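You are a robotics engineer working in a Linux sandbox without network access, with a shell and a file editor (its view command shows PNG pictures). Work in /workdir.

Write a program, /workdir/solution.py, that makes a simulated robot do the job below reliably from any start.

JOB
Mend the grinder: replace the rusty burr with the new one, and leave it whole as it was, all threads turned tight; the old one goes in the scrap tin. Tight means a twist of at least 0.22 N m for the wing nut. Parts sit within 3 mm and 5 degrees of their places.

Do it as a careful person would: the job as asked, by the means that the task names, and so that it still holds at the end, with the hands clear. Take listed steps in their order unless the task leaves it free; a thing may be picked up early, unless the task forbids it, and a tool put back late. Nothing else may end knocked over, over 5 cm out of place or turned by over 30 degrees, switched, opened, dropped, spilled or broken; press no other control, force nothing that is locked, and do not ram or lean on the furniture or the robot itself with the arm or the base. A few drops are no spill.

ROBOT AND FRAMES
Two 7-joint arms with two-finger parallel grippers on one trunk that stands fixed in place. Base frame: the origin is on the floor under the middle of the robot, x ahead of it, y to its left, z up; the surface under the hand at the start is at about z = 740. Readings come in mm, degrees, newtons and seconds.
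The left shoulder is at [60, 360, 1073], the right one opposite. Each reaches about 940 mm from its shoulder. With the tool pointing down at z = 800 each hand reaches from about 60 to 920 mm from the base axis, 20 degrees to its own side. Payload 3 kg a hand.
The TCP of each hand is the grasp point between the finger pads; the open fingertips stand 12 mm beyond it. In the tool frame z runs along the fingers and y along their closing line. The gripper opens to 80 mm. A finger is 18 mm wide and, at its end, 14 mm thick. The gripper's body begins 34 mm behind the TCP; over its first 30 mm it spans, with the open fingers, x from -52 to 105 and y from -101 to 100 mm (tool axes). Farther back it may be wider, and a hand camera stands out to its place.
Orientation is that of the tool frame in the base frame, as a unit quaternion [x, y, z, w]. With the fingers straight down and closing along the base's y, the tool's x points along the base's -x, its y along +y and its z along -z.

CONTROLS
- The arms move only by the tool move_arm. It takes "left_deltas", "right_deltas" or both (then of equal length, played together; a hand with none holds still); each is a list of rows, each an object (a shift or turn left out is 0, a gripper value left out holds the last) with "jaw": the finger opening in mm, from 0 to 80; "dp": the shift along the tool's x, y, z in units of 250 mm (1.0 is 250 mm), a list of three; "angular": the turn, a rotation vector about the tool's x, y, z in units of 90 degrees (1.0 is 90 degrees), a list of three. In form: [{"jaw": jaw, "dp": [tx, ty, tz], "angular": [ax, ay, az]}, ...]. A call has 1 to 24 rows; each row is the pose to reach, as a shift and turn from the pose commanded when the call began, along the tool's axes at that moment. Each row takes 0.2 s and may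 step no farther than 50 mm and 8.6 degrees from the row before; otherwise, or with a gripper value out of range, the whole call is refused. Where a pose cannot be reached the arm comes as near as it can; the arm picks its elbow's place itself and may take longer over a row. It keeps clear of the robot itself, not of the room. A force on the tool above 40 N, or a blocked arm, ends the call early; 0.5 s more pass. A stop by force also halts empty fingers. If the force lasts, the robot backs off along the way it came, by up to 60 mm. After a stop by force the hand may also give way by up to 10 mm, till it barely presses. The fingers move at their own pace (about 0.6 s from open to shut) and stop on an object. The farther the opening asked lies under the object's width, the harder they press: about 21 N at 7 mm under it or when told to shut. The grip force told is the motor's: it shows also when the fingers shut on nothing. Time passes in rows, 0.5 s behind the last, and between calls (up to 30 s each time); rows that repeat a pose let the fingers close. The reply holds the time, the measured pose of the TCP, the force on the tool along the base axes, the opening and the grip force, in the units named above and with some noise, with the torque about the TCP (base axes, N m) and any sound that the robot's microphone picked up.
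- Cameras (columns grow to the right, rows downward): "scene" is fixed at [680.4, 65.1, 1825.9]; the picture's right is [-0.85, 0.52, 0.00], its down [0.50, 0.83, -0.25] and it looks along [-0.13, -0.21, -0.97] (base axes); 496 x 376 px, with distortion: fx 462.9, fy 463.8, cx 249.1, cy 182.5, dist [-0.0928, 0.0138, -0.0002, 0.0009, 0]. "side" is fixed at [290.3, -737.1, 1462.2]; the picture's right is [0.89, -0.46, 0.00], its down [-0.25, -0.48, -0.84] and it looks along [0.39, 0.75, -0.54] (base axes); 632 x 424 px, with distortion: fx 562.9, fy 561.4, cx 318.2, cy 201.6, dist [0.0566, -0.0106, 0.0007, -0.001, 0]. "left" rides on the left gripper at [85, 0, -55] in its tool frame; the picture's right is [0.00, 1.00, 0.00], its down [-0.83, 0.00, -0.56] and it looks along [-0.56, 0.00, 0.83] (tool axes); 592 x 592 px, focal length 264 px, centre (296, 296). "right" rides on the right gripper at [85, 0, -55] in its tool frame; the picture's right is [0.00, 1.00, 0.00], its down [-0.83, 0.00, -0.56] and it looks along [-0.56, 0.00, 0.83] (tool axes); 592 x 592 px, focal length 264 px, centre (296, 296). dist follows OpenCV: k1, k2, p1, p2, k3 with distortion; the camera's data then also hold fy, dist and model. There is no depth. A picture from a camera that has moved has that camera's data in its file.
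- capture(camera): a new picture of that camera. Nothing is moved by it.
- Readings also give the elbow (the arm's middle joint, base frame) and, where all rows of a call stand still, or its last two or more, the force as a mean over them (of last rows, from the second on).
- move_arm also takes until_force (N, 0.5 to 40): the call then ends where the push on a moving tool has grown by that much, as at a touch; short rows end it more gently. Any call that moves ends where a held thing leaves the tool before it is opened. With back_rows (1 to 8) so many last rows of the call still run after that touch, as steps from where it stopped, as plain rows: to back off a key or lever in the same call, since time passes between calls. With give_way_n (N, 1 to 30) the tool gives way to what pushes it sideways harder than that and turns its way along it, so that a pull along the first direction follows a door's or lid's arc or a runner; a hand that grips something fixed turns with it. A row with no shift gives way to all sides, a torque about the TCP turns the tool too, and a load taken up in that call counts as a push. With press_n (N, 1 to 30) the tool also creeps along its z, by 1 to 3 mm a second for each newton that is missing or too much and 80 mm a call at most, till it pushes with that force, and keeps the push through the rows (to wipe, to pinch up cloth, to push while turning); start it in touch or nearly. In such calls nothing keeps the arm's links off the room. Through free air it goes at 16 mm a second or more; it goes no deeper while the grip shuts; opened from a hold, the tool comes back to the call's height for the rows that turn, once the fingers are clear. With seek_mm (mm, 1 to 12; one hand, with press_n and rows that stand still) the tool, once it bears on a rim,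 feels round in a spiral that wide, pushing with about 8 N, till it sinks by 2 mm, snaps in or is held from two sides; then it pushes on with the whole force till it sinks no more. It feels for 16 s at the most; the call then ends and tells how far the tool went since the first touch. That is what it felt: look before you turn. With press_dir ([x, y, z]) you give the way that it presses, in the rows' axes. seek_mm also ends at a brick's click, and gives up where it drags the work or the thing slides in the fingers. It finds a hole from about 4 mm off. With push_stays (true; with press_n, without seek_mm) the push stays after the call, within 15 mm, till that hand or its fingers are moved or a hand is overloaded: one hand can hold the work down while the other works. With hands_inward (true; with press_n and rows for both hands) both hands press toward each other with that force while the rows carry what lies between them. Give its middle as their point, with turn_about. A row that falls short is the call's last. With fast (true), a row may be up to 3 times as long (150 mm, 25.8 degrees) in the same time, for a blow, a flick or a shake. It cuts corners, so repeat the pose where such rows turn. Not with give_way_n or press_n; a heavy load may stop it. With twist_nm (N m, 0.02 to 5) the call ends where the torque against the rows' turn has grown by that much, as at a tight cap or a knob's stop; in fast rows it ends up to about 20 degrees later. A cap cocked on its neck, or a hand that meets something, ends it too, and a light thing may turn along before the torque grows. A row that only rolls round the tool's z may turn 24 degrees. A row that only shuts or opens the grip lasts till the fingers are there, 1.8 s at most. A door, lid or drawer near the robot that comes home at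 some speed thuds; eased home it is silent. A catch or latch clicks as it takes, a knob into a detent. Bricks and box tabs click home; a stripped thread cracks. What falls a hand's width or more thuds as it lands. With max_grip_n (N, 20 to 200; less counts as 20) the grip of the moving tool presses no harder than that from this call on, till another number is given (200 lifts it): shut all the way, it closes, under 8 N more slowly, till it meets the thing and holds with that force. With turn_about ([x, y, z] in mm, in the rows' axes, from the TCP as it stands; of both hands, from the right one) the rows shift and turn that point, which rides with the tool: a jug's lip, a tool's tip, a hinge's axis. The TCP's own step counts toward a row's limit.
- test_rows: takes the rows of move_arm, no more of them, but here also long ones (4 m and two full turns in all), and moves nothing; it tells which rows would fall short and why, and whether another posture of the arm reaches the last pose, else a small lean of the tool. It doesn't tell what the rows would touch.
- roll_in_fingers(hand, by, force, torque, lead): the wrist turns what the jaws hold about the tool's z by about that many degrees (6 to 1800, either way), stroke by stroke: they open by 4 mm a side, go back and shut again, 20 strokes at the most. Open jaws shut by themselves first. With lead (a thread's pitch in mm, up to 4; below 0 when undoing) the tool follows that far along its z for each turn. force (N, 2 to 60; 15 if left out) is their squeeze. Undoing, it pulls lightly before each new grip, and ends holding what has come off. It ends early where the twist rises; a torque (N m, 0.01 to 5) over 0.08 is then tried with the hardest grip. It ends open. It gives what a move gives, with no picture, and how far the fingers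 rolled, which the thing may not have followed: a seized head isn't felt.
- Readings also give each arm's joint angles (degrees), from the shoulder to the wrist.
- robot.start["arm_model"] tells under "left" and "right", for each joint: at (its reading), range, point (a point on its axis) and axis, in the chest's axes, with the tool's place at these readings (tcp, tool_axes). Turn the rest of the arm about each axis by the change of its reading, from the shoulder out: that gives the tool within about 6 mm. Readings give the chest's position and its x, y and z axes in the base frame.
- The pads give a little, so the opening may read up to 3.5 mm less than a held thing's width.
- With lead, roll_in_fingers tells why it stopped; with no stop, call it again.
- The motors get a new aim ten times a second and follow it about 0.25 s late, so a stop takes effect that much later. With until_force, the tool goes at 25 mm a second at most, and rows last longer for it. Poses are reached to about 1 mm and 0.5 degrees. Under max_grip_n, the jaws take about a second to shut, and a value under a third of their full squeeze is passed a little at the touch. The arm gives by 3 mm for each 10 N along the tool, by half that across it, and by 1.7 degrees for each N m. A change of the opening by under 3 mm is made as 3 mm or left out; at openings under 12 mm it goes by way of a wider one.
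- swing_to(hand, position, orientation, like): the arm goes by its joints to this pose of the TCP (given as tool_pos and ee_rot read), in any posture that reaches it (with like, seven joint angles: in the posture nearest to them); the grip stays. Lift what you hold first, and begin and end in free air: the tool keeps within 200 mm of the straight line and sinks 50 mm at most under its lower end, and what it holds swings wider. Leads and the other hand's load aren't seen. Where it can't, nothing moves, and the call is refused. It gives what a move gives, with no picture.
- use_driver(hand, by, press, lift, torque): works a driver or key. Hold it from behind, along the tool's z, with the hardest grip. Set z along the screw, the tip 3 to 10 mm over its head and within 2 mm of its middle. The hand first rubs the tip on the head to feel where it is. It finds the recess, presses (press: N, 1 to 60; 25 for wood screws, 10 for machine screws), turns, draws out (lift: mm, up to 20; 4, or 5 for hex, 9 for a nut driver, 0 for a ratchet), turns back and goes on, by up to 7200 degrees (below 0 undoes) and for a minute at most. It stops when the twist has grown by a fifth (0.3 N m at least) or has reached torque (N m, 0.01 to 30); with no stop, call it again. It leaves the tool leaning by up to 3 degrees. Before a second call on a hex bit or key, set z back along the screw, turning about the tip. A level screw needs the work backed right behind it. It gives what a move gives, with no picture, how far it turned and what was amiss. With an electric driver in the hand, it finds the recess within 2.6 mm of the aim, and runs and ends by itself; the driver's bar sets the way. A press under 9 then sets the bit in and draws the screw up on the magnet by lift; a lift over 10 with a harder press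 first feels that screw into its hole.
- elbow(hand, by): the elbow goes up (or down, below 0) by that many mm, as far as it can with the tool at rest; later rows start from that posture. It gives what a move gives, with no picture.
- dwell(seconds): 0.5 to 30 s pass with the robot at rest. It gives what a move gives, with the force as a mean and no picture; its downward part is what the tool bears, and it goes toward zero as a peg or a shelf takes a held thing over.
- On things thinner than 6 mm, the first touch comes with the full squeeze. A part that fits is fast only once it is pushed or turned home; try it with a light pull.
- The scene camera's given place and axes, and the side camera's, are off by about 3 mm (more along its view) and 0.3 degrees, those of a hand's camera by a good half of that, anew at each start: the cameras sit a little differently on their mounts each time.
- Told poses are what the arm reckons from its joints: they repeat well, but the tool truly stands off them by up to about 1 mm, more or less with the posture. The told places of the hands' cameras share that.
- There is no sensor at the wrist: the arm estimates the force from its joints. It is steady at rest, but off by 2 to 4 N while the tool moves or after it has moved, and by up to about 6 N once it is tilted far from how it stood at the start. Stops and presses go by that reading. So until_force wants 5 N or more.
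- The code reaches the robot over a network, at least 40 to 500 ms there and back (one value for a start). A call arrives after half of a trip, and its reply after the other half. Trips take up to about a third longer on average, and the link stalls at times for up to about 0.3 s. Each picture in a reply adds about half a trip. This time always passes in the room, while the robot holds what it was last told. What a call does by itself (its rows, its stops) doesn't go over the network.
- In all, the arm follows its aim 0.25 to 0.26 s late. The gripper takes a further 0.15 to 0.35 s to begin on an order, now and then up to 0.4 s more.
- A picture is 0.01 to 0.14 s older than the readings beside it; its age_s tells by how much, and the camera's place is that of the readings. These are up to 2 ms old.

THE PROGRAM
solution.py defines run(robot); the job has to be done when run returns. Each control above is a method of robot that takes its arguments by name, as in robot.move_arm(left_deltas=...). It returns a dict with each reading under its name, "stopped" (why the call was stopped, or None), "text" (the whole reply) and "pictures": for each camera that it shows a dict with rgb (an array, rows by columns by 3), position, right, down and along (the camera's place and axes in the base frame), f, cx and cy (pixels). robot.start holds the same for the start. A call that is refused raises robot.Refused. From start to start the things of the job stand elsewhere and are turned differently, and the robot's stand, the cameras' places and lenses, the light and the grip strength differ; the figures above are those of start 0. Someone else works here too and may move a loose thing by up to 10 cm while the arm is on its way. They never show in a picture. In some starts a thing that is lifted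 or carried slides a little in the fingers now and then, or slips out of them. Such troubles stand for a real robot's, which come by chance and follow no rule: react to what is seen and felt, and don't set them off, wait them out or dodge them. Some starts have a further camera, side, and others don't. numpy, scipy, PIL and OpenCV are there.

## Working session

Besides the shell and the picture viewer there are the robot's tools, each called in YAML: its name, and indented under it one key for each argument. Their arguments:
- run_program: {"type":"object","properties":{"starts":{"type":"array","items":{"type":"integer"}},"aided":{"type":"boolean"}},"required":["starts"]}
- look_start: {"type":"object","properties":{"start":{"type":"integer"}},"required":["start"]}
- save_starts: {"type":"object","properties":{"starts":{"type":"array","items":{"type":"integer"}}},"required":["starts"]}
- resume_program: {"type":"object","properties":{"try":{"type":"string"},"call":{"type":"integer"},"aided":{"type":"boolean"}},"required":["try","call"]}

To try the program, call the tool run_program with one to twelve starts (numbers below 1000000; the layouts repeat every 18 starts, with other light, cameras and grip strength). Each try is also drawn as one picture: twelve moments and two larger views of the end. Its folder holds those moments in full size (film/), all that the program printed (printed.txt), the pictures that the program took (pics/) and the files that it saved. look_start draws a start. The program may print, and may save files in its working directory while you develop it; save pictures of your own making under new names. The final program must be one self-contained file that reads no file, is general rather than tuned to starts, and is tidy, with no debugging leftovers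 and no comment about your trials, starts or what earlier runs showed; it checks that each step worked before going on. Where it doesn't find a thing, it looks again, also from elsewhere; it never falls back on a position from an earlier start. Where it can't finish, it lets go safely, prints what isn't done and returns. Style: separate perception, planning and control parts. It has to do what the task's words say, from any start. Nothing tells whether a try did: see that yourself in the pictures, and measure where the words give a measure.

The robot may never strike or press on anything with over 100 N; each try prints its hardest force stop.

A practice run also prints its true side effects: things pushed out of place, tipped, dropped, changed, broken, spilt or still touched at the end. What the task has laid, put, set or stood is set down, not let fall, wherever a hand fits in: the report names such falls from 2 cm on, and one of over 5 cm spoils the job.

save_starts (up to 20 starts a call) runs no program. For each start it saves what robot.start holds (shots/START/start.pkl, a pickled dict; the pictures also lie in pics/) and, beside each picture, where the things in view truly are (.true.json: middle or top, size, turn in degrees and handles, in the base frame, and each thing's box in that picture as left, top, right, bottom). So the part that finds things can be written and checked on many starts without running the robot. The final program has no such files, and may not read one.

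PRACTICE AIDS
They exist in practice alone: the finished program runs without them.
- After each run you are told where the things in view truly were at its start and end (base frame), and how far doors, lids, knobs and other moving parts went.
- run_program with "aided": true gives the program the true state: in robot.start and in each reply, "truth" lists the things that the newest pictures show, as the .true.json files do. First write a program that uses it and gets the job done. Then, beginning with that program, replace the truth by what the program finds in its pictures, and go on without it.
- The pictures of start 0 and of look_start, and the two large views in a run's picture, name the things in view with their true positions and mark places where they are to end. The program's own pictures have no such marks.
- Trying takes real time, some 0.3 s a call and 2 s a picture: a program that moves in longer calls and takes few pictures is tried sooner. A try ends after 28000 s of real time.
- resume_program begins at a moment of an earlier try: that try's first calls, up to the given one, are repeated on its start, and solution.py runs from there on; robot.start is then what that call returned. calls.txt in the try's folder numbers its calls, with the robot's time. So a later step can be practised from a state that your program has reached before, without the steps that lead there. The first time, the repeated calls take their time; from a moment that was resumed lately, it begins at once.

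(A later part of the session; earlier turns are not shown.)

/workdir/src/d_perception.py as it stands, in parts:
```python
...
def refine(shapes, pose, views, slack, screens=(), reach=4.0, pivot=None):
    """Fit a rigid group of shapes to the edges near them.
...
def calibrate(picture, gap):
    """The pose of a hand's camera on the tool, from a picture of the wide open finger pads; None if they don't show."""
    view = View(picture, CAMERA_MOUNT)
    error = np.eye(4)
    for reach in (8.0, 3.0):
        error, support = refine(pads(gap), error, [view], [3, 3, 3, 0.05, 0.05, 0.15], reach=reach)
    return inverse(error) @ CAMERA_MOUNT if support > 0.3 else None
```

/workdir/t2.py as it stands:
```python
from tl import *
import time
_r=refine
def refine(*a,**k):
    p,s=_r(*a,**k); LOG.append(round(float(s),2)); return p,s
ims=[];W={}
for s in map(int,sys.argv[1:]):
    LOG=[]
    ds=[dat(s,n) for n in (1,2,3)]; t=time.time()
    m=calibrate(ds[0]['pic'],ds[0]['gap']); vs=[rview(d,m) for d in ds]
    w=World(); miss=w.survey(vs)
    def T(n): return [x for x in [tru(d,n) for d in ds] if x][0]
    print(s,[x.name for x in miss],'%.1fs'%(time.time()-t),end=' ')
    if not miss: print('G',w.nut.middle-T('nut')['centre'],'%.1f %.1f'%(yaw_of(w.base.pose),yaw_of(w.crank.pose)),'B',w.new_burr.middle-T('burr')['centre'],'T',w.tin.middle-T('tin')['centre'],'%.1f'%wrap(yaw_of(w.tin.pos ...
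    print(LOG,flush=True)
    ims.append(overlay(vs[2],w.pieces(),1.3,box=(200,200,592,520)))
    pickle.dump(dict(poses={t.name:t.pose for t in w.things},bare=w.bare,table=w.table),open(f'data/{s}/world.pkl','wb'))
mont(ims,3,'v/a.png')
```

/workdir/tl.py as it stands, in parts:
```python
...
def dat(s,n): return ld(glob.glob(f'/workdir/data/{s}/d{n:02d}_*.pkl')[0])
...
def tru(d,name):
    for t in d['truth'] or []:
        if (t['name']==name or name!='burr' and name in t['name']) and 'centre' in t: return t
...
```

```bash
cd /workdir; python3 - <<'E'
s=open('t2.py').read()
s=s.replace("_r=refine\ndef refine(*a,**k):\n    p,s=_r(*a,**k); LOG.append(round(float(s),2)); return p,s","import tl\n_r=refine\ndef rf(*a,**k):\n    p,s=_r(*a,**k); LOG.append(round(float(s),2)); return p,s\ntl.refine=rf; tl.SEEN=0.2")
s=s.replace("return [x for x in [tru(d,n) for d in ds] if x][0]","return ([x for x in [tru(d,n) for d in ds+[dat(s,4)]] if x]+[dict(centre=[0,0,0],yaw=0)])[0]")
open('t2.py','w').write(s)
E
sed -i 's/if support > 0.3 else None/if support > 0.2 else None/' src/d_perception.py; python3 t2.py $(seq 18 26) > t.out & python3 t2.py $(seq 27 35); wait; cat t.out
```

```text
27 [] 7.2s G [ 2.29 -0.74  0.44] -90.0 -90.0 B [ 1.46 -1.04  0.66] T [761.56 179.81 752.67] -80.7 L [ 987.67 -245.6 ] -84[0.31, 0.32, 0.53, 0.54, 0.54, 0.49, 0.32, 0.73, 0.23, 0.25]
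28 [] 7.9s G [ 0.52  1.3  -0.79] 90.4 -89.6 B [-0.97  1.27 -0.18] T [755.08  94.85 751.53] -80.5 L [ 988.37 -196.04] -82[0.29, 0.29, 0.51, 0.52, 0.52, 0.22, 0.35, 0.63, 0.26, 0.27]
29 [] 5.6s G [2.22 1.73 1.44] 90.2 -89.8 B [1.77 1.34 1.31] T [3.3  1.87 1.87] -0.2 L [1078.2   -22.25] -90[0.31, 0.3, 0.53, 0.54, 0.55, 0.54, 0.3, 0.66, 0.17, 0.15]
30 [] 8.6s G [ 0.39 -0.58  0.09] -90.2 -90.2 B [ 0.95 -0.96  0.51] T [777.77  80.51 751.78] -65.5 L [ 938.49 -318.95] -74[0.31, 0.3, 0.49, 0.49, 0.49, 0.39, 0.31, 0.64, 0.19, 0.17]
31 [] 6.3s G [ 0.9  -0.38 -0.24] -89.5 -89.5 B [-0.34 -0.89  0.17] T [1.4  0.88 0.28] -0.2 L [1057.23   78.92] -91[0.36, 0.36, 0.61, 0.62, 0.6, 0.61, 0.57, 0.38, 0.38, 0.86, 0.25, 0.21]
32 [] 9.4s G [ 1.36 -0.28  0.55] -90.7 -90.7 B [1.61 0.07 0.83] T [2.83 0.04 1.04] -0.6 L [ 950.45 -147.86] -76[0.35, 0.36, 0.52, 0.54, 0.54, 0.55, 0.41, 0.4, 0.78, 0.23, 0.21]
33 [] 5.1s G [-0.55 -0.33 -0.11] -89.7 -89.7 B [-1.12 -0.18  0.52] T [ 0.65  0.57 -0.13] -0.7 L [991.93 -69.08] -86[0.39, 0.36, 0.63, 0.62, 0.63, 0.7, 0.35, 0.82, 0.24, 0.33]
34 [] 9.9s G [ 1.75 -0.33  0.68] -90.4 -90.4 B [ 1.98 -0.41  0.74] T [3.8  0.11 0.76] -0.5 L [ 922.38 -216.79] -82[0.36, 0.35, 0.55, 0.57, 0.57, 0.56, 0.36, 0.78, 0.15, 0.21]
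35 [] 10.0s G [ 0.79 -0.02 -0.3 ] -90.3 -90.3 B [ 1.   -0.13 -0.01] T [2.6  0.47 0.04] 0.1 L [ 898.11 -173.62] -98[0.38, 0.38, 0.59, 0.57, 0.59, 0.57, 0.4, 0.84, 0.28, 0.24]
18 [] 10.1s G [ 2.11 -0.38  2.05] -90.2 -90.2 B [ 1.68 -1.12  2.41] T [ 1.89 -2.35  2.  ] -0.3 L [ 881.12 -189.14] -80[0.37, 0.38, 0.5, 0.49, 0.51, 0.42, 0.43, 0.7, 0.2, 0.2]
19 [] 7.2s G [ 0.22  1.54 -0.28] -90.1 -90.1 B [-0.36  1.31  0.56] T [ 1.89  3.81 -0.45] 0.1 L [1026.63 -240.45] -88[0.32, 0.31, 0.49, 0.49, 0.49, 0.56, 0.36, 0.65, 0.19, 0.21]
20 [] 9.2s G [ 0.57  0.87 -0.2 ] -90.2 -90.2 B [0.53 1.29 0.48] T [1.86 2.17 0.08] -1.1 L [966.97 -55.6 ] -101[0.41, 0.4, 0.59, 0.58, 0.59, 0.58, 0.65, 0.41, 0.81, 0.13, 0.37]
21 [] 8.5s G [2.71 1.03 1.59] -90.7 -90.7 B [2.92 1.19 2.2 ] T [4.65 0.52 2.03] -0.7 L [ 972.6  -101.74] -79[0.34, 0.34, 0.51, 0.52, 0.51, 0.52, 0.48, 0.35, 0.68, 0.2, 0.25]
22 [] 6.9s G [0.94 2.21 0.57] -90.0 -90.0 B [2.25 2.16 0.67] T [0.9  1.47 1.4 ] -0.0 L [982.1 -20.4] -99[0.4, 0.36, 0.59, 0.6, 0.59, 0.6, 0.27, 0.44, 0.78, 0.15, 0.29]
23 [] 6.9s G [ 0.47 -0.29  0.09] -90.1 -90.1 B [-0.03 -0.84  0.46] T [749.04 172.5  752.37] 50.7 L [ 965.71 -270.01] -96[0.39, 0.39, 0.56, 0.56, 0.56, 0.63, 0.47, 0.73, 0.62, 0.24]
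24 [] 8.2s G [ 1.14 -0.73  0.94] -90.2 -90.2 B [ 1.41 -0.47  1.14] T [779.54 106.84 753.02] -89.0 L [ 954.24 -325.06] -82[0.3, 0.3, 0.5, 0.52, 0.53, 0.48, 0.35, 0.76, 0.17, 0.21]
25 [] 7.7s G [ 1.39 -0.73 -0.06] 89.9 -90.1 B [0.86 0.12 0.24] T [3.31 0.92 0.23] -0.6 L [ 959.22 -213.2 ] -98[0.34, 0.35, 0.55, 0.57, 0.55, 0.65, 0.4, 0.75, 0.13, 0.18]
26 [] 5.4s G [1.65 0.28 0.26] -89.7 -89.7 B [0.43 0.24 0.66] T [4.12 0.83 0.05] 0.5 L [1014.03   28.77] -99[0.35, 0.36, 0.59, 0.58, 0.59, 0.54, 0.37, 0.39, 0.8, 0.2, 0.24]
```

```bash
cd /workdir; ls; ls src dev; wc -l src/*.py; cat src/a_head.py src/b_geometry.py src/c_shapes.py
```

```text
data
dev
dm.py
hp.py
kin.py
mont.py
mounts.pkl
pics
runs
sheet.py
shots
solution.py
src
start0
summ.py
t.out
t.py
t2.py
tl.py
v
vis.py
dev:
e1.py
e10.py
e2.py
e3.py
e4.py
e5.py
e6.py
e7.py
e8.py
e9.py
lib0.py

src:
a_head.py
b_geometry.py
c_shapes.py
d_perception.py
e_world.py
   22 src/a_head.py
  185 src/b_geometry.py
   42 src/c_shapes.py
  196 src/d_perception.py
  121 src/e_world.py
  566 total
"""Mend the grinder: strip it, put the rusty burr in the scrap tin, fit the new one and rebuild it.

Lengths are in mm and angles in degrees. A pose is a 4 x 4 matrix in the robot's base frame.
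The file has five parts: geometry, perception, planning, control and the job itself.
"""
import itertools
from functools import cached_property

import cv2
import numpy as np
from scipy.spatial import ConvexHull
from scipy.spatial.transform import Rotation


class Failed(Exception):
    """A step cannot be done."""


class Retry(Exception):
    """A step went wrong in a way that another attempt can put right."""


# ======================================================================================
# Geometry: poses, solids and the shapes of the things
# ======================================================================================

def shift(x=0.0, y=0.0, z=0.0):
    pose = np.eye(4)
    pose[:3, 3] = x, y, z
    return pose


def turn(x=0.0, y=0.0, z=0.0):
    """The pose for a rotation vector."""
    pose = np.eye(4)
    pose[:3, :3] = Rotation.from_rotvec([x, y, z], degrees=True).as_matrix()
    return pose


def inverse(pose):
    return np.linalg.inv(pose)


def carry(pose, points):
    return np.asarray(points, float) @ pose[:3, :3].T + pose[:3, 3]


def placed(pose, position):
    """The same orientation at another position."""
    pose = pose.copy()
    pose[:3, 3] = position
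    return pose


def rotation_vector(pose):
    return Rotation.from_matrix(pose[:3, :3]).as_rotvec(degrees=True)


def yaw_of(pose):
    return np.degrees(np.arctan2(pose[1, 0], pose[0, 0]))


def tilt_of(pose):
    return np.degrees(np.arccos(np.clip(pose[2, 2], -1, 1)))


def wrap(angle, period=360.0):
    return (angle + period / 2) % period - period / 2


def unit(vectors):
    return vectors / (np.linalg.norm(vectors, axis=-1, keepdims=True) + 1e-12)


def along_line(a, b, spacing):
    """Evenly spaced points between a and b, the ends left out."""
    count = max(1, int(round(np.linalg.norm(np.subtract(b, a)) / spacing)))
    return a + np.outer((np.arange(count) + 0.5) / count, np.subtract(b, a))


class Round:
    """A solid of revolution about z; its profile lists (radius, height) from the foot up."""

    def __init__(self, *profile, at=(0, 0), smooth=False):
        self.radii, self.heights = np.array(profile, float).T
        self.centre = np.array([*at, 0.0])
        self.smooth = smooth
        self.corners = np.vstack([self.circle(radius, height, 8)[0] for radius, height in profile])

    def holds(self, points, margin):
        x, y, z = np.moveaxis(points - self.centre, -1, 0)
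        radius = np.interp(z, self.heights, self.radii) + margin
        return (z > self.heights[0] - margin) & (z < self.heights[-1] + margin) & (np.hypot(x, y) < radius)

    def circle(self, radius, height, spacing):
        angles = np.linspace(0, 2 * np.pi, max(12, int(2 * np.pi * radius / spacing)), endpoint=False)
        cos, sin = np.cos(angles), np.sin(angles)
        return self.centre + np.c_[radius * cos, radius * sin, height + 0 * cos], np.c_[-sin, cos, 0 * cos]

    def edges(self, eye, spacing):
        """The rims and the outline seen from the eye, as pairs of points and their directions."""
        profile = list(zip(self.radii, self.heights))
        found = [] if self.smooth else [self.circle(*rim, spacing) for rim in profile]
        x, y, z = eye - self.centre
        for (r0, z0), (r1, z1) in zip(profile, profile[1:]):
            cosine = (r0 + (r1 - r0) / (z1 - z0) * (z - z0)) / np.hypot(x, y) if z1 > z0 else 1
            if abs(cosine) < 1:
                for angle in np.arctan2(y, x) + np.arccos(cosine) * np.array([-1, 1]):
                    a, b = ([r * np.cos(angle), r * np.sin(angle), h] for r, h in ((r0, z0), (r1, z1)))
                    points = self.centre + along_line(a, b, spacing)
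                    found.append((points, np.tile(unit(np.subtract(b, a)), (len(points), 1))))
        return found

    def skin(self, spacing):
        profile = np.r_[[[0, self.heights[0]]], np.c_[self.radii, self.heights], [[0, self.heights[-1]]]]
        rims = np.vstack([profile[1:-1]] + [along_line(a, b, spacing) for a, b in zip(profile, profile[1:])])
        return np.vstack([self.circle(*rim, spacing)[0] for rim in rims])


class Convex:
    """The convex solid round some corners."""

    def __init__(self, corners):
        self.corners = np.array(corners, float)
        hull = ConvexHull(self.corners)
        self.planes = np.unique(hull.equations.round(6), axis=0)
        self.facets = self.corners[hull.simplices]
        self.creases = [self.corners[np.intersect1d(hull.simplices[a], hull.simplices[b])]
                        for a, others in enumerate(hull.neighbors) for b in others
                        if a < b and hull.equations[a, :3] @ hull.equations[b, :3] < 0.999]

    def holds(self, points, margin):
        return (points @ self.planes[:, :3].T + self.planes[:, 3] < margin).all(-1)

    def edges(self, eye, spacing):
        lines = [(along_line(a, b, spacing), unit(b - a)) for a, b in self.creases]
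        return [(points, np.tile(direction, (len(points), 1))) for points, direction in lines]

    def skin(self, spacing):
        points = np.vstack([self.corners] + [along_line(a, end, spacing / 2) for a, b, c in self.facets
                                             for end in along_line(b, c, spacing / 2)])
        cells = np.unique((points // spacing).astype(int), axis=0, return_index=True)[1]
        return np.vstack([self.corners, points[cells]])


def block(xs, ys, zs):
    return Convex(list(itertools.product(xs, ys, zs)))


def square(side, zs):
    return block((-side / 2, side / 2), (-side / 2, side / 2), zs)


def slab(outline, thickness):
    """An outline in x and z, drawn out along y."""
    return Convex([(x, y, z) for x, z in outline for y in (-thickness / 2, thickness / 2)])


class Shape:
    """Solids with hollows cut out of them. The origin is the middle of the foot."""

    def __init__(self, solids, hollows=(), period=0, grain=6.0):
        self.solids, self.hollows = list(solids), list(hollows)
        self.period = period            # the turn after which it looks the same; 0 if it is round
        self.grain = grain

    @cached_property
    def skin(self):
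        return np.vstack([solid.skin(self.grain) for solid in self.solids])

    @cached_property
    def middle(self):
        return (self.skin.min(0) + self.skin.max(0)) / 2

    @cached_property
    def radius(self):
        return np.linalg.norm(self.skin - self.middle, axis=1).max()

    @cached_property
    def height(self):
        return self.skin[:, 2].max()

    def holds(self, points):
        inside = np.any([solid.holds(points, -0.15) for solid in self.solids], axis=0)
        for hollow in self.hollows:
            inside &= ~hollow.holds(points, 0.15)
        return inside

    def edges(self, eye, spacing):
        pieces = [piece for solid in self.solids + self.hollows for piece in solid.edges(eye, spacing)]
        return np.vstack([piece[0] for piece in pieces]), np.vstack([piece[1] for piece in pieces])

    def hides(self, points, eye):
        """Which of the points lie behind the shape as the eye sees them (all in the shape's frame)."""
        rays = unit(eye - points)
        offsets = self.middle - points
        nearest = (offsets * rays).sum(1)
        chord = np.sqrt(np.maximum(self.radius ** 2 - (offsets ** 2).sum(1) + nearest ** 2, 0))
        first = np.maximum(nearest - chord, 0)
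        last = np.minimum(nearest + chord, np.linalg.norm(eye - points, axis=1))
        crossing = last > first
        steps = first[crossing, None] + np.outer((last - first)[crossing], np.linspace(0, 1, 48) ** 1.4)
        hidden = np.zeros(len(points), bool)
        hidden[crossing] = self.holds(points[crossing, None] + steps[..., None] * rays[crossing, None]).any(1)
        return hidden


WING = [(8, 1), (22.8, 10), (22.8, 21.8), (15.6, 21.8), (8, 13)]
NUT = Shape([Round((10.5, 0), (10.5, 14)), slab(WING, 5.8), slab([(-x, z) for x, z in WING], 5.8)],
            [Round((5.1, 0), (5.1, 14))], period=180, grain=3)
BUSH = Shape([Round((14, 0), (14, 8))], [Round((5.8, 0), (5.8, 8))], grain=3)
KNOB = Round((7, 7), (8.5, 16), (11, 28), (12, 35), (11.7, 39), (10.5, 43), (8, 46.5), (4, 48.5), (1, 49),
             at=(68, 0), smooth=True)
CRANK = Shape([square(29, (0, 13)), block((14.5, 78), (-7.6, 7.6), (0, 7)), KNOB],
              [square(17.6, (0, 13))], period=360, grain=4)
BELL = Shape([Round((39, 0), (39, 36.2), (27, 36.2), (27, 82))],
             [Round((34.5, 0), (34.5, 32), (22.2, 32), (22.2, 82))])
RUNNER = Shape([Round((26, 0), (26, 11), (12.3, 11), (12.3, 75.2)), square(17, (75.2, 88))],
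               [square(10.8, (0, 88))], period=90, grain=4)
BURR = Shape([Round((27, 0), (27, 13))], [Round((5.4, 0), (5.4, 13))], grain=4)
SPOUT = Convex([(x, y, z + rise) for x in (-11.5, 11.5) for y, z in ((-38, 47), (-86, 29)) for rise in (0, 9)])
BASE = Shape([block((-58.7, 58.7), (-44, 44), (0, 9.5)), Round((35, 10), (26, 30), (27, 38), (41, 48), smooth=True),
              Round((40.8, 48), (40.8, 60), (33.3, 60), (33.3, 63.6)), SPOUT], period=360)
SPINDLE = Shape([Round((4.85, 64), (4.85, 181), (3.9, 182))], grain=3)
TIN = Shape([block((-60, 60), (-50, 50), (0, 25))], [block((-56, 56), (-46, 46), (4, 25))], period=180, grain=4)
LEAFLET = Shape([Convex([(x, y, z) for x in (-210, 210) for y, z in ((-96, 0), (39, 265), (45, 0))])],
                period=360, grain=14)

# The hand, in the tool frame; a finger's origin is on the face of its pad.
PAD = Shape([block((-9, 8.7), (-0.15, 8.95), (-5.5, 9.6))])
FINGER = Shape([block((-9, 9), (0.5, 14), (-5.5, 11)),
                Convex([(x, y, z) for x in (-10, 10)
                        for y, z in ((8, -5.5), (15, -5.5), (31, -22), (38, -36), (15, -36), (15, -17))])])
PALM = Shape([slab([(-19, -34), (19, -34), (32, -60), (32, -107), (-32, -107), (-32, -60)], 204)])
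WRIST = Shape([block((-52, -20), (-30, 30), (-80, -42)), slab([(76, -60), (96, -47), (109, -66), (89, -80)], 44),
               slab([(30, -80), (80, -58), (89, -80), (30, -107)], 20), square(96, (-150, -107)),
               square(130, (-290, -150))])
CAMERA_MOUNT = shift(85, 0, -55) @ turn(y=-34.3) @ turn(z=90)


def pads(gap):
    return [(PAD, turn(z=side) @ shift(y=gap / 2)) for side in (0, 180)]


def hand_pieces(tool, gap):
    """The shapes of the hand with their poses."""
    return [(FINGER, tool @ local) for _, local in pads(gap)] + [(PALM, tool), (WRIST, tool)]
```

```bash
cd /workdir; cat src/d_perception.py src/e_world.py
```

```text
# ======================================================================================
# Perception: pictures, and fitting the shapes to the edges in them
# ======================================================================================

class View:
    """A picture with the pose of the camera that took it."""

    def __init__(self, picture, camera, screens=()):
        self.picture, self.image, self.camera, self.focal = picture, picture['rgb'], camera, picture['f']
        self.centre = np.array([picture['cx'], picture['cy']]) - 0.5
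        self.screens = list(screens)    # (shape, pose) of what stands in the way, such as the hand
        self.eye = camera[:3, 3]

    def project(self, points):
        local = carry(inverse(self.camera), points)
        return self.centre + self.focal * local[..., :2] / np.maximum(local[..., 2:], 1.0)

    def at_height(self, pixels, height):
        """Where the rays through the pixels meet a level plane."""
        rays = np.c_[(pixels - self.centre) / self.focal, np.ones(len(pixels))] @ self.camera[:3, :3].T
        return self.eye + rays * ((height - self.eye[2]) / np.minimum(rays[:, 2:], -1e-3))

    def shows(self, points, screens=()):
        """Which of the points are in the picture and not behind one of the screens."""
        pixels = self.project(points)
        shown = ((pixels > 4) & (pixels < np.array(self.image.shape[1::-1]) - 5)).all(1)
        for shape, pose in [*screens, *self.screens]:
            back = inverse(pose)
            shown[shown] = ~shape.hides(carry(back, points[shown]), carry(back, self.eye))
        return shown

    def outline(self, shape, pose, screens=(), pixels_apart=3.0):
        """The shape's edges that show, as points and directions in the shape's own frame."""
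        eye = carry(inverse(pose), self.eye)
        spacing = pixels_apart * np.linalg.norm(eye - shape.middle) / self.focal
        points, directions = shape.edges(eye, max(spacing, shape.radius / 40))
        shown = self.shows(carry(pose, points), [(shape, pose), *screens])
        return points[shown], directions[shown]

    def normals(self, points, directions):
        """The pixels of edge points and the directions across the edge there."""
        pixels = self.project(points)
        along = unit(self.project(points + 0.1 * directions) - pixels)
        return pixels, along[:, ::-1] * [1, -1]

    @cached_property
    def tones(self):
        lab = cv2.cvtColor(self.image.astype(np.float32) / 255, cv2.COLOR_RGB2Lab)
        return cv2.GaussianBlur(lab, (0, 0), 0.6)

    def steps(self, pixels, normals, reach):
        """Colour steps across each edge point within reach: their offsets and their weights (0 to 1)."""
        offsets = np.arange(-reach - 1.5, reach + 1.6, 0.5)
        across = pixels[:, None] + offsets[:, None] * normals[:, None]
        along = normals[:, None, ::-1] * [1, -1]
        profile = sum(cv2.remap(self.tones, (across + side * along).astype(np.float32), None, cv2.INTER_CUBIC,
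                                borderMode=cv2.BORDER_REPLICATE) for side in (-1.5, 0, 1.5)) / 3
        slope = np.linalg.norm(profile[:, 2:] - profile[:, :-2], axis=2)
        before, here, after = slope[:, :-2], slope[:, 1:-1], slope[:, 2:]
        peak = (here > before) & (here >= after)
        fine = 0.25 * (after - before) / np.where(peak, 2 * here - before - after, np.inf)
        return offsets[2:-2] + fine, peak * here ** 2 / (here ** 2 + 2.0 ** 2)

    @cached_property
    def edge_maps(self):
        """For eight directions, how much of an edge crosses each pixel (0 to 1, or a little below 0)."""
        tones = cv2.GaussianBlur(self.tones, (0, 0), 0.6)
        dx, dy = (cv2.Sobel(tones, cv2.CV_32F, *order, scale=1 / 8) for order in ((1, 0), (0, 1)))
        xx, xy, yy = (dx * dx).sum(2), (dx * dy).sum(2), (dy * dy).sum(2)
        angles = np.arange(8) * np.pi / 4
        return np.array([((xx - yy) * np.cos(a) + 2 * xy * np.sin(a)) / (xx + yy + 1.2 ** 2) for a in angles])

    @cached_property
    def colours(self):
        """Masks of the colours that tell the things apart, judged against the table, which fills most of the view."""
        red, green, blue = np.moveaxis(np.log(cv2.GaussianBlur(self.image, (0, 0), 1.0) + 6.0), 2, 0)
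        redder, bluer, lighter = (tone - np.median(tone[:len(tone) * 3 // 5]) for tone in (red - green, blue - green, green))
        rough = np.abs(self.edge_maps[:2]).max(0) > 0.5
        table = (np.abs(redder) < 0.09) & (np.abs(bluer) < 0.16) & ~rough
        return {'table': table, 'other': ~table,
                'blue': (redder < -0.3) & (bluer > 0.65) & (lighter < -0.3),
                'red': (redder > 0.6) & (bluer > 0.25),
                'paper': (np.abs(redder) < 0.14) & (bluer > 0.22) & (lighter > -0.15)}

    def only(self, colour):
        """The view with nothing in it but the filled patches of one colour."""
        outlines = cv2.findContours(self.colours[colour].astype(np.uint8), cv2.RETR_EXTERNAL, cv2.CHAIN_APPROX_NONE)[0]
        image = cv2.drawContours(np.zeros(self.image.shape, np.uint8), outlines, -1, (255, 255, 255), cv2.FILLED)
        return View({**self.picture, 'rgb': cv2.GaussianBlur(image, (0, 0), 1.5)}, self.camera, self.screens)

    def covered(self, pieces):
        """The mask of the pixels on which the given shapes lie."""
        mask = np.zeros(self.image.shape[:2], np.uint8)
        for shape, pose in pieces:
            for solid in shape.solids:
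                points = carry(pose, solid.corners)
                points = points[carry(inverse(self.camera), points)[:, 2] > 5]
                if len(points):
                    cv2.fillConvexPoly(mask, cv2.convexHull(self.project(points).round().astype(np.int32)), 1)
        return cv2.dilate(mask, np.ones((7, 7), np.uint8)) > 0

    def blobs(self, colour, known, height, size):
        """Places at the given height of patches of a colour, about size across, that the known shapes don't explain."""
        mask = (self.colours[colour] & ~self.covered(known + self.screens)).astype(np.uint8)
        mask = cv2.morphologyEx(mask, cv2.MORPH_CLOSE, np.ones((7, 7), np.uint8))
        _, _, stats, centres = cv2.connectedComponentsWithStats(mask)
        places = self.at_height(centres[1:], height)
        across = np.sqrt(stats[1:, cv2.CC_STAT_AREA]) * carry(inverse(self.camera), places)[:, 2] / self.focal
        return list(places[(across > size / 3) & (across < size * 2.5)])


def moved(pose, change, pivot):
    """The pose after a shift and a turn (six numbers, base axes) about a point."""
    return shift(*(pivot + change[:3])) @ turn(*change[3:]) @ shift(*-pivot) @ pose


def refine(shapes, pose, views, slack, screens=(), reach=4.0, pivot=None):
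    """Fit a rigid group of shapes to the edges near them.

    shapes: (shape, its pose in the group); slack: how far the group may be off, as six numbers
    (shift and turn in base axes) or as a 6 x 6 matrix whose columns are such changes.
    Returns the pose and the share of the edges that the pictures bear out.
    """
    slack = np.diag(slack) if np.ndim(slack) == 1 else slack
    pivot = pose[:3, 3].copy() if pivot is None else pivot
    start, amounts, support = pose, np.zeros(6), 0.0
    for sweep, width in enumerate(np.geomspace(reach, 1.2, 3)):
        group = [(shape, pose @ local) for shape, local in shapes]
        found = []
        for view, (index, (shape, local)) in itertools.product(views, enumerate(shapes)):
            others = [*group[:index], *group[index + 1:], *screens]
            points, directions = view.outline(shape, pose @ local, others)
            if len(points):
                pixels, normals = view.normals(carry(pose @ local, points), directions @ (pose @ local)[:3, :3].T)
                found.append((view, carry(local, points), pixels, normals, *view.steps(pixels, normals, 2 * width)))
        if sum(len(entry[1]) for entry in found) < 12:
            return start, 0.0
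        for spread in np.geomspace(width, width / 2, 4):
            nudged = [moved(start, slack @ (amounts + 1e-3 * axis), pivot) for axis in np.eye(6)]
            normal, gradient, hits = np.eye(6), -amounts, []
            for view, points, pixels, normals, offsets, weights in found:
                now, *then = (((view.project(carry(p, points)) - pixels) * normals).sum(1) for p in [pose, *nudged])
                jacobian = (np.transpose(then) - now[:, None]) / 1e-3
                misses = offsets - now[:, None]
                likely = weights * np.exp(-0.5 * (misses / spread) ** 2)
                trust = likely / (likely.sum(1, keepdims=True) + 0.3) / (2.0 * spread) ** 2
                normal = normal + jacobian.T @ (jacobian * trust.sum(1, keepdims=True))
                gradient = gradient + jacobian.T @ (trust * misses).sum(1)
                hits.append(likely.max(1))
            amounts = amounts + np.linalg.solve(normal, gradient)
            pose = moved(start, slack @ amounts, pivot)
            support = np.concatenate(hits).mean()
    return pose, support


def search(shapes, pose, views, radius, yaws, screens=()):
    """The shift within a radius on the level, and the turn among the yaws, at which a group of shapes suits best.

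    Returns the score (0 to 1) and the pose.
    """
    pivot = carry(pose @ shapes[0][1], shapes[0][0].middle)
    step = 1.5 * min(np.linalg.norm(view.eye - pivot) / view.focal for view in views)
    line = np.arange(-np.ceil(radius / step), np.ceil(radius / step) + 1) * step
    offsets = np.array([(x, y, 0) for x in line for y in line if np.hypot(x, y) <= radius + step])
    best = (0.0, pose)
    for yaw in yaws:
        turned = moved(pose, np.array([0, 0, 0, 0, 0, yaw]), pivot)
        group = [(shape, turned @ local) for shape, local in shapes]
        total, count = np.zeros(len(offsets)), 20
        for view, (index, (shape, place)) in itertools.product(views, enumerate(group)):
            points, directions = view.outline(shape, place, [*group[:index], *group[index + 1:], *screens], 5.0)
            points = carry(place, points)
            normals = view.normals(points, directions @ place[:3, :3].T)[1]
            bins = np.round(np.arctan2(normals[:, 1], normals[:, 0]) * 8 / np.pi).astype(int) % 8
            pixels = np.clip(view.project(points + offsets[:, None]).round().astype(int), 0,
                             np.array(view.image.shape[1::-1]) - 1)
            total += view.edge_maps[bins, pixels[..., 1], pixels[..., 0]].sum(1)
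            count += len(points)
        if total.max() / count > best[0]:
            best = (total.max() / count, shift(*offsets[total.argmax()]) @ turned)
    return best


def alone(shape):
    return [(shape, np.eye(4))]


def calibrate(picture, gap):
    """The pose of a hand's camera on the tool, from a picture of the wide open finger pads; None if they don't show."""
    view = View(picture, CAMERA_MOUNT)
    error = np.eye(4)
    for reach in (8.0, 3.0):
        error, support = refine(pads(gap), error, [view], [3, 3, 3, 0.05, 0.05, 0.15], reach=reach)
    return inverse(error) @ CAMERA_MOUNT if support > 0.2 else None


SEEN = 0.38                             # the share of its edges that must show for a thing to count as seen
ON_TABLE = [4, 4, 0.7, 0.1, 0.1, 4]     # how far a thing that stands on the table may be from where it is thought to be


class Thing:
    """Something in the room, and where it is believed to be."""

    def __init__(self, name, shape, seat=None, colour='other'):
        self.name, self.shape, self.colour = name, shape, colour
        self.seat = seat                # the height of its foot in the grinder
        self.pose = None
        self.fitted = False

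    @property
    def middle(self):
        return carry(self.pose, self.shape.middle)


class World:
    """What is known of the table and the things on it."""

    CELL = 5.0
    CORNER = np.array([150.0, -800.0])
    CELLS = (200, 300)

    def __init__(self):
        self.table = 740.0
        self.bare = np.zeros(self.CELLS, bool)
        self.base, self.spindle = Thing('grinder', BASE, 0, 'blue'), Thing('spindle', SPINDLE, 0)
        self.old_burr, self.new_burr = Thing('rusty burr', BURR, 64), Thing('new burr', BURR, 64)
        self.runner, self.bell = Thing('runner', RUNNER, 77), Thing('bell', BELL, 60)
        self.crank, self.bush = Thing('crank', CRANK, 152), Thing('bush', BUSH, 165)
        self.nut = Thing('wing nut', NUT, 173)
        self.tin, self.leaflet = Thing('scrap tin', TIN, colour='red'), Thing('leaflet', LEAFLET, colour='paper')
        self.grinder = [self.base, self.spindle, self.old_burr, self.runner, self.bell, self.crank, self.bush, self.nut]
        self.things = self.grinder + [self.new_burr, self.tin, self.leaflet]

    def pieces(self, *left_out):
        return [(thing.shape, thing.pose) for thing in self.things if thing.pose is not None and thing not in left_out]

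    def seat_of(self, part):
        return self.spindle.pose @ shift(z=part.seat)

    def grid(self):
        """The middles of the cells of the table's map."""
        cells = np.moveaxis(np.indices(self.CELLS), 0, -1) * self.CELL + self.CORNER
        return np.dstack([cells, np.full(self.CELLS, self.table)])

    def map_table(self, view):
        """Mark the cells where the view shows the bare table."""
        pixels = view.project(self.grid()).astype(np.float32)
        bare = view.colours['table'] & ~view.covered(view.screens)
        self.bare |= cv2.remap(bare.astype(np.uint8), pixels, None, cv2.INTER_NEAREST) > 0

    def on_table(self, place):
        """Whether the place has bare table on most sides."""
        x, y = ((place[:2] - self.CORNER) / self.CELL).astype(int)
        return min(x, y) > 20 and self.bare[x - 20:x + 20, y - 20:y + 20].sum() > 0.4 * 40 * 40

    def spot(self, thing, views, shapes=None, rests=(np.eye(4),)):
        """Search the views for a thing that lies on the table in one of the given ways; the best pose or None."""
        shape, known = thing.shape, self.pieces(thing)
        shapes = shapes or alone(shape)
        tried, candidates = [], []
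        for view in views:
            for place in view.blobs(thing.colour, known, self.table + min(shape.height / 2, 25), shape.radius * 1.4):
                if self.on_table(place) and all(np.linalg.norm(place - other) > 15 for other in tried):
                    tried.append(place)
                    for rest in rests:
                        period = shape.period if tilt_of(rest) % 180 == 0 else 360
                        yaws = np.arange(0, max(period, 1), 6)
                        pose = shift(*(place - carry(rest, shape.middle))[:2], self.table) @ rest
                        candidates.append(search(shapes, pose, [view], 15 + shape.radius / 3, yaws, known))
        candidates.sort(key=lambda candidate: -candidate[0])
        fits = [refine(shapes, pose, views, ON_TABLE, known, reach=3.0) for _, pose in candidates[:3]]
        pose, support = max(fits, key=lambda fit: fit[1], default=(None, 0.0))
        return pose if support > SEEN else None

    def spot_grinder(self, views):
        """Find the whole grinder, and with it the height of the table."""
        body = alone(BASE) + [(BELL, shift(z=self.bell.seat)), (BUSH, shift(z=self.bush.seat))]
        pose = self.spot(self.base, views, body)
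        if pose is None:
            return
        self.base.pose = pose = refine(body, pose, views, [4, 4, 4, 0.01, 0.01, 2])[0]
        self.table = pose[2, 3]
        turns = [(yaw, search([(CRANK, shift(z=self.crank.seat))], pose @ turn(z=yaw), views, 0, [0])[0])
                 for yaw in range(0, 360, 4)]
        pose = pose @ turn(z=max(turns, key=lambda entry: entry[1])[0])
        for part in self.grinder[1:]:
            part.pose, part.fitted = pose @ shift(z=part.seat), True
        self.base.fitted = True

    def spot_leaflet(self, views):
        """Find the leaflet, which faces the robot, by the outline of its paper."""
        views = [view.only('paper') for view in views]
        known = self.pieces(self.leaflet)
        rough = []
        for view in views:
            rows, columns = np.nonzero((view.image[..., 0] > 0) & ~view.covered(known + view.screens))
            rough += list(view.at_height(np.c_[columns, rows][::20], self.table + 80))
        if rough:
            pose = shift(*np.median(rough, axis=0)[:2], self.table) @ turn(z=-90)
            pose = search(alone(LEAFLET), pose, views, 150, np.arange(-30, 31, 3), known)[1]
            pose, support = refine(alone(LEAFLET), pose, views, [8, 8, 0.1, 0.01, 0.01, 2], known)
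            self.leaflet.pose = pose if support > SEEN / 2 else None

    def survey(self, views):
        """Find in the views what is still missing; returns the things that remain so."""
        for view in views:
            self.map_table(view)
        if self.base.pose is None:
            self.spot_grinder(views)
        if self.leaflet.pose is None:
            self.spot_leaflet(views)
        for thing in (self.tin, self.new_burr):
            if thing.pose is None:
                thing.pose = self.spot(thing, views)
        return [thing for thing in (self.base, self.leaflet, self.tin, self.new_burr) if thing.pose is None]
```

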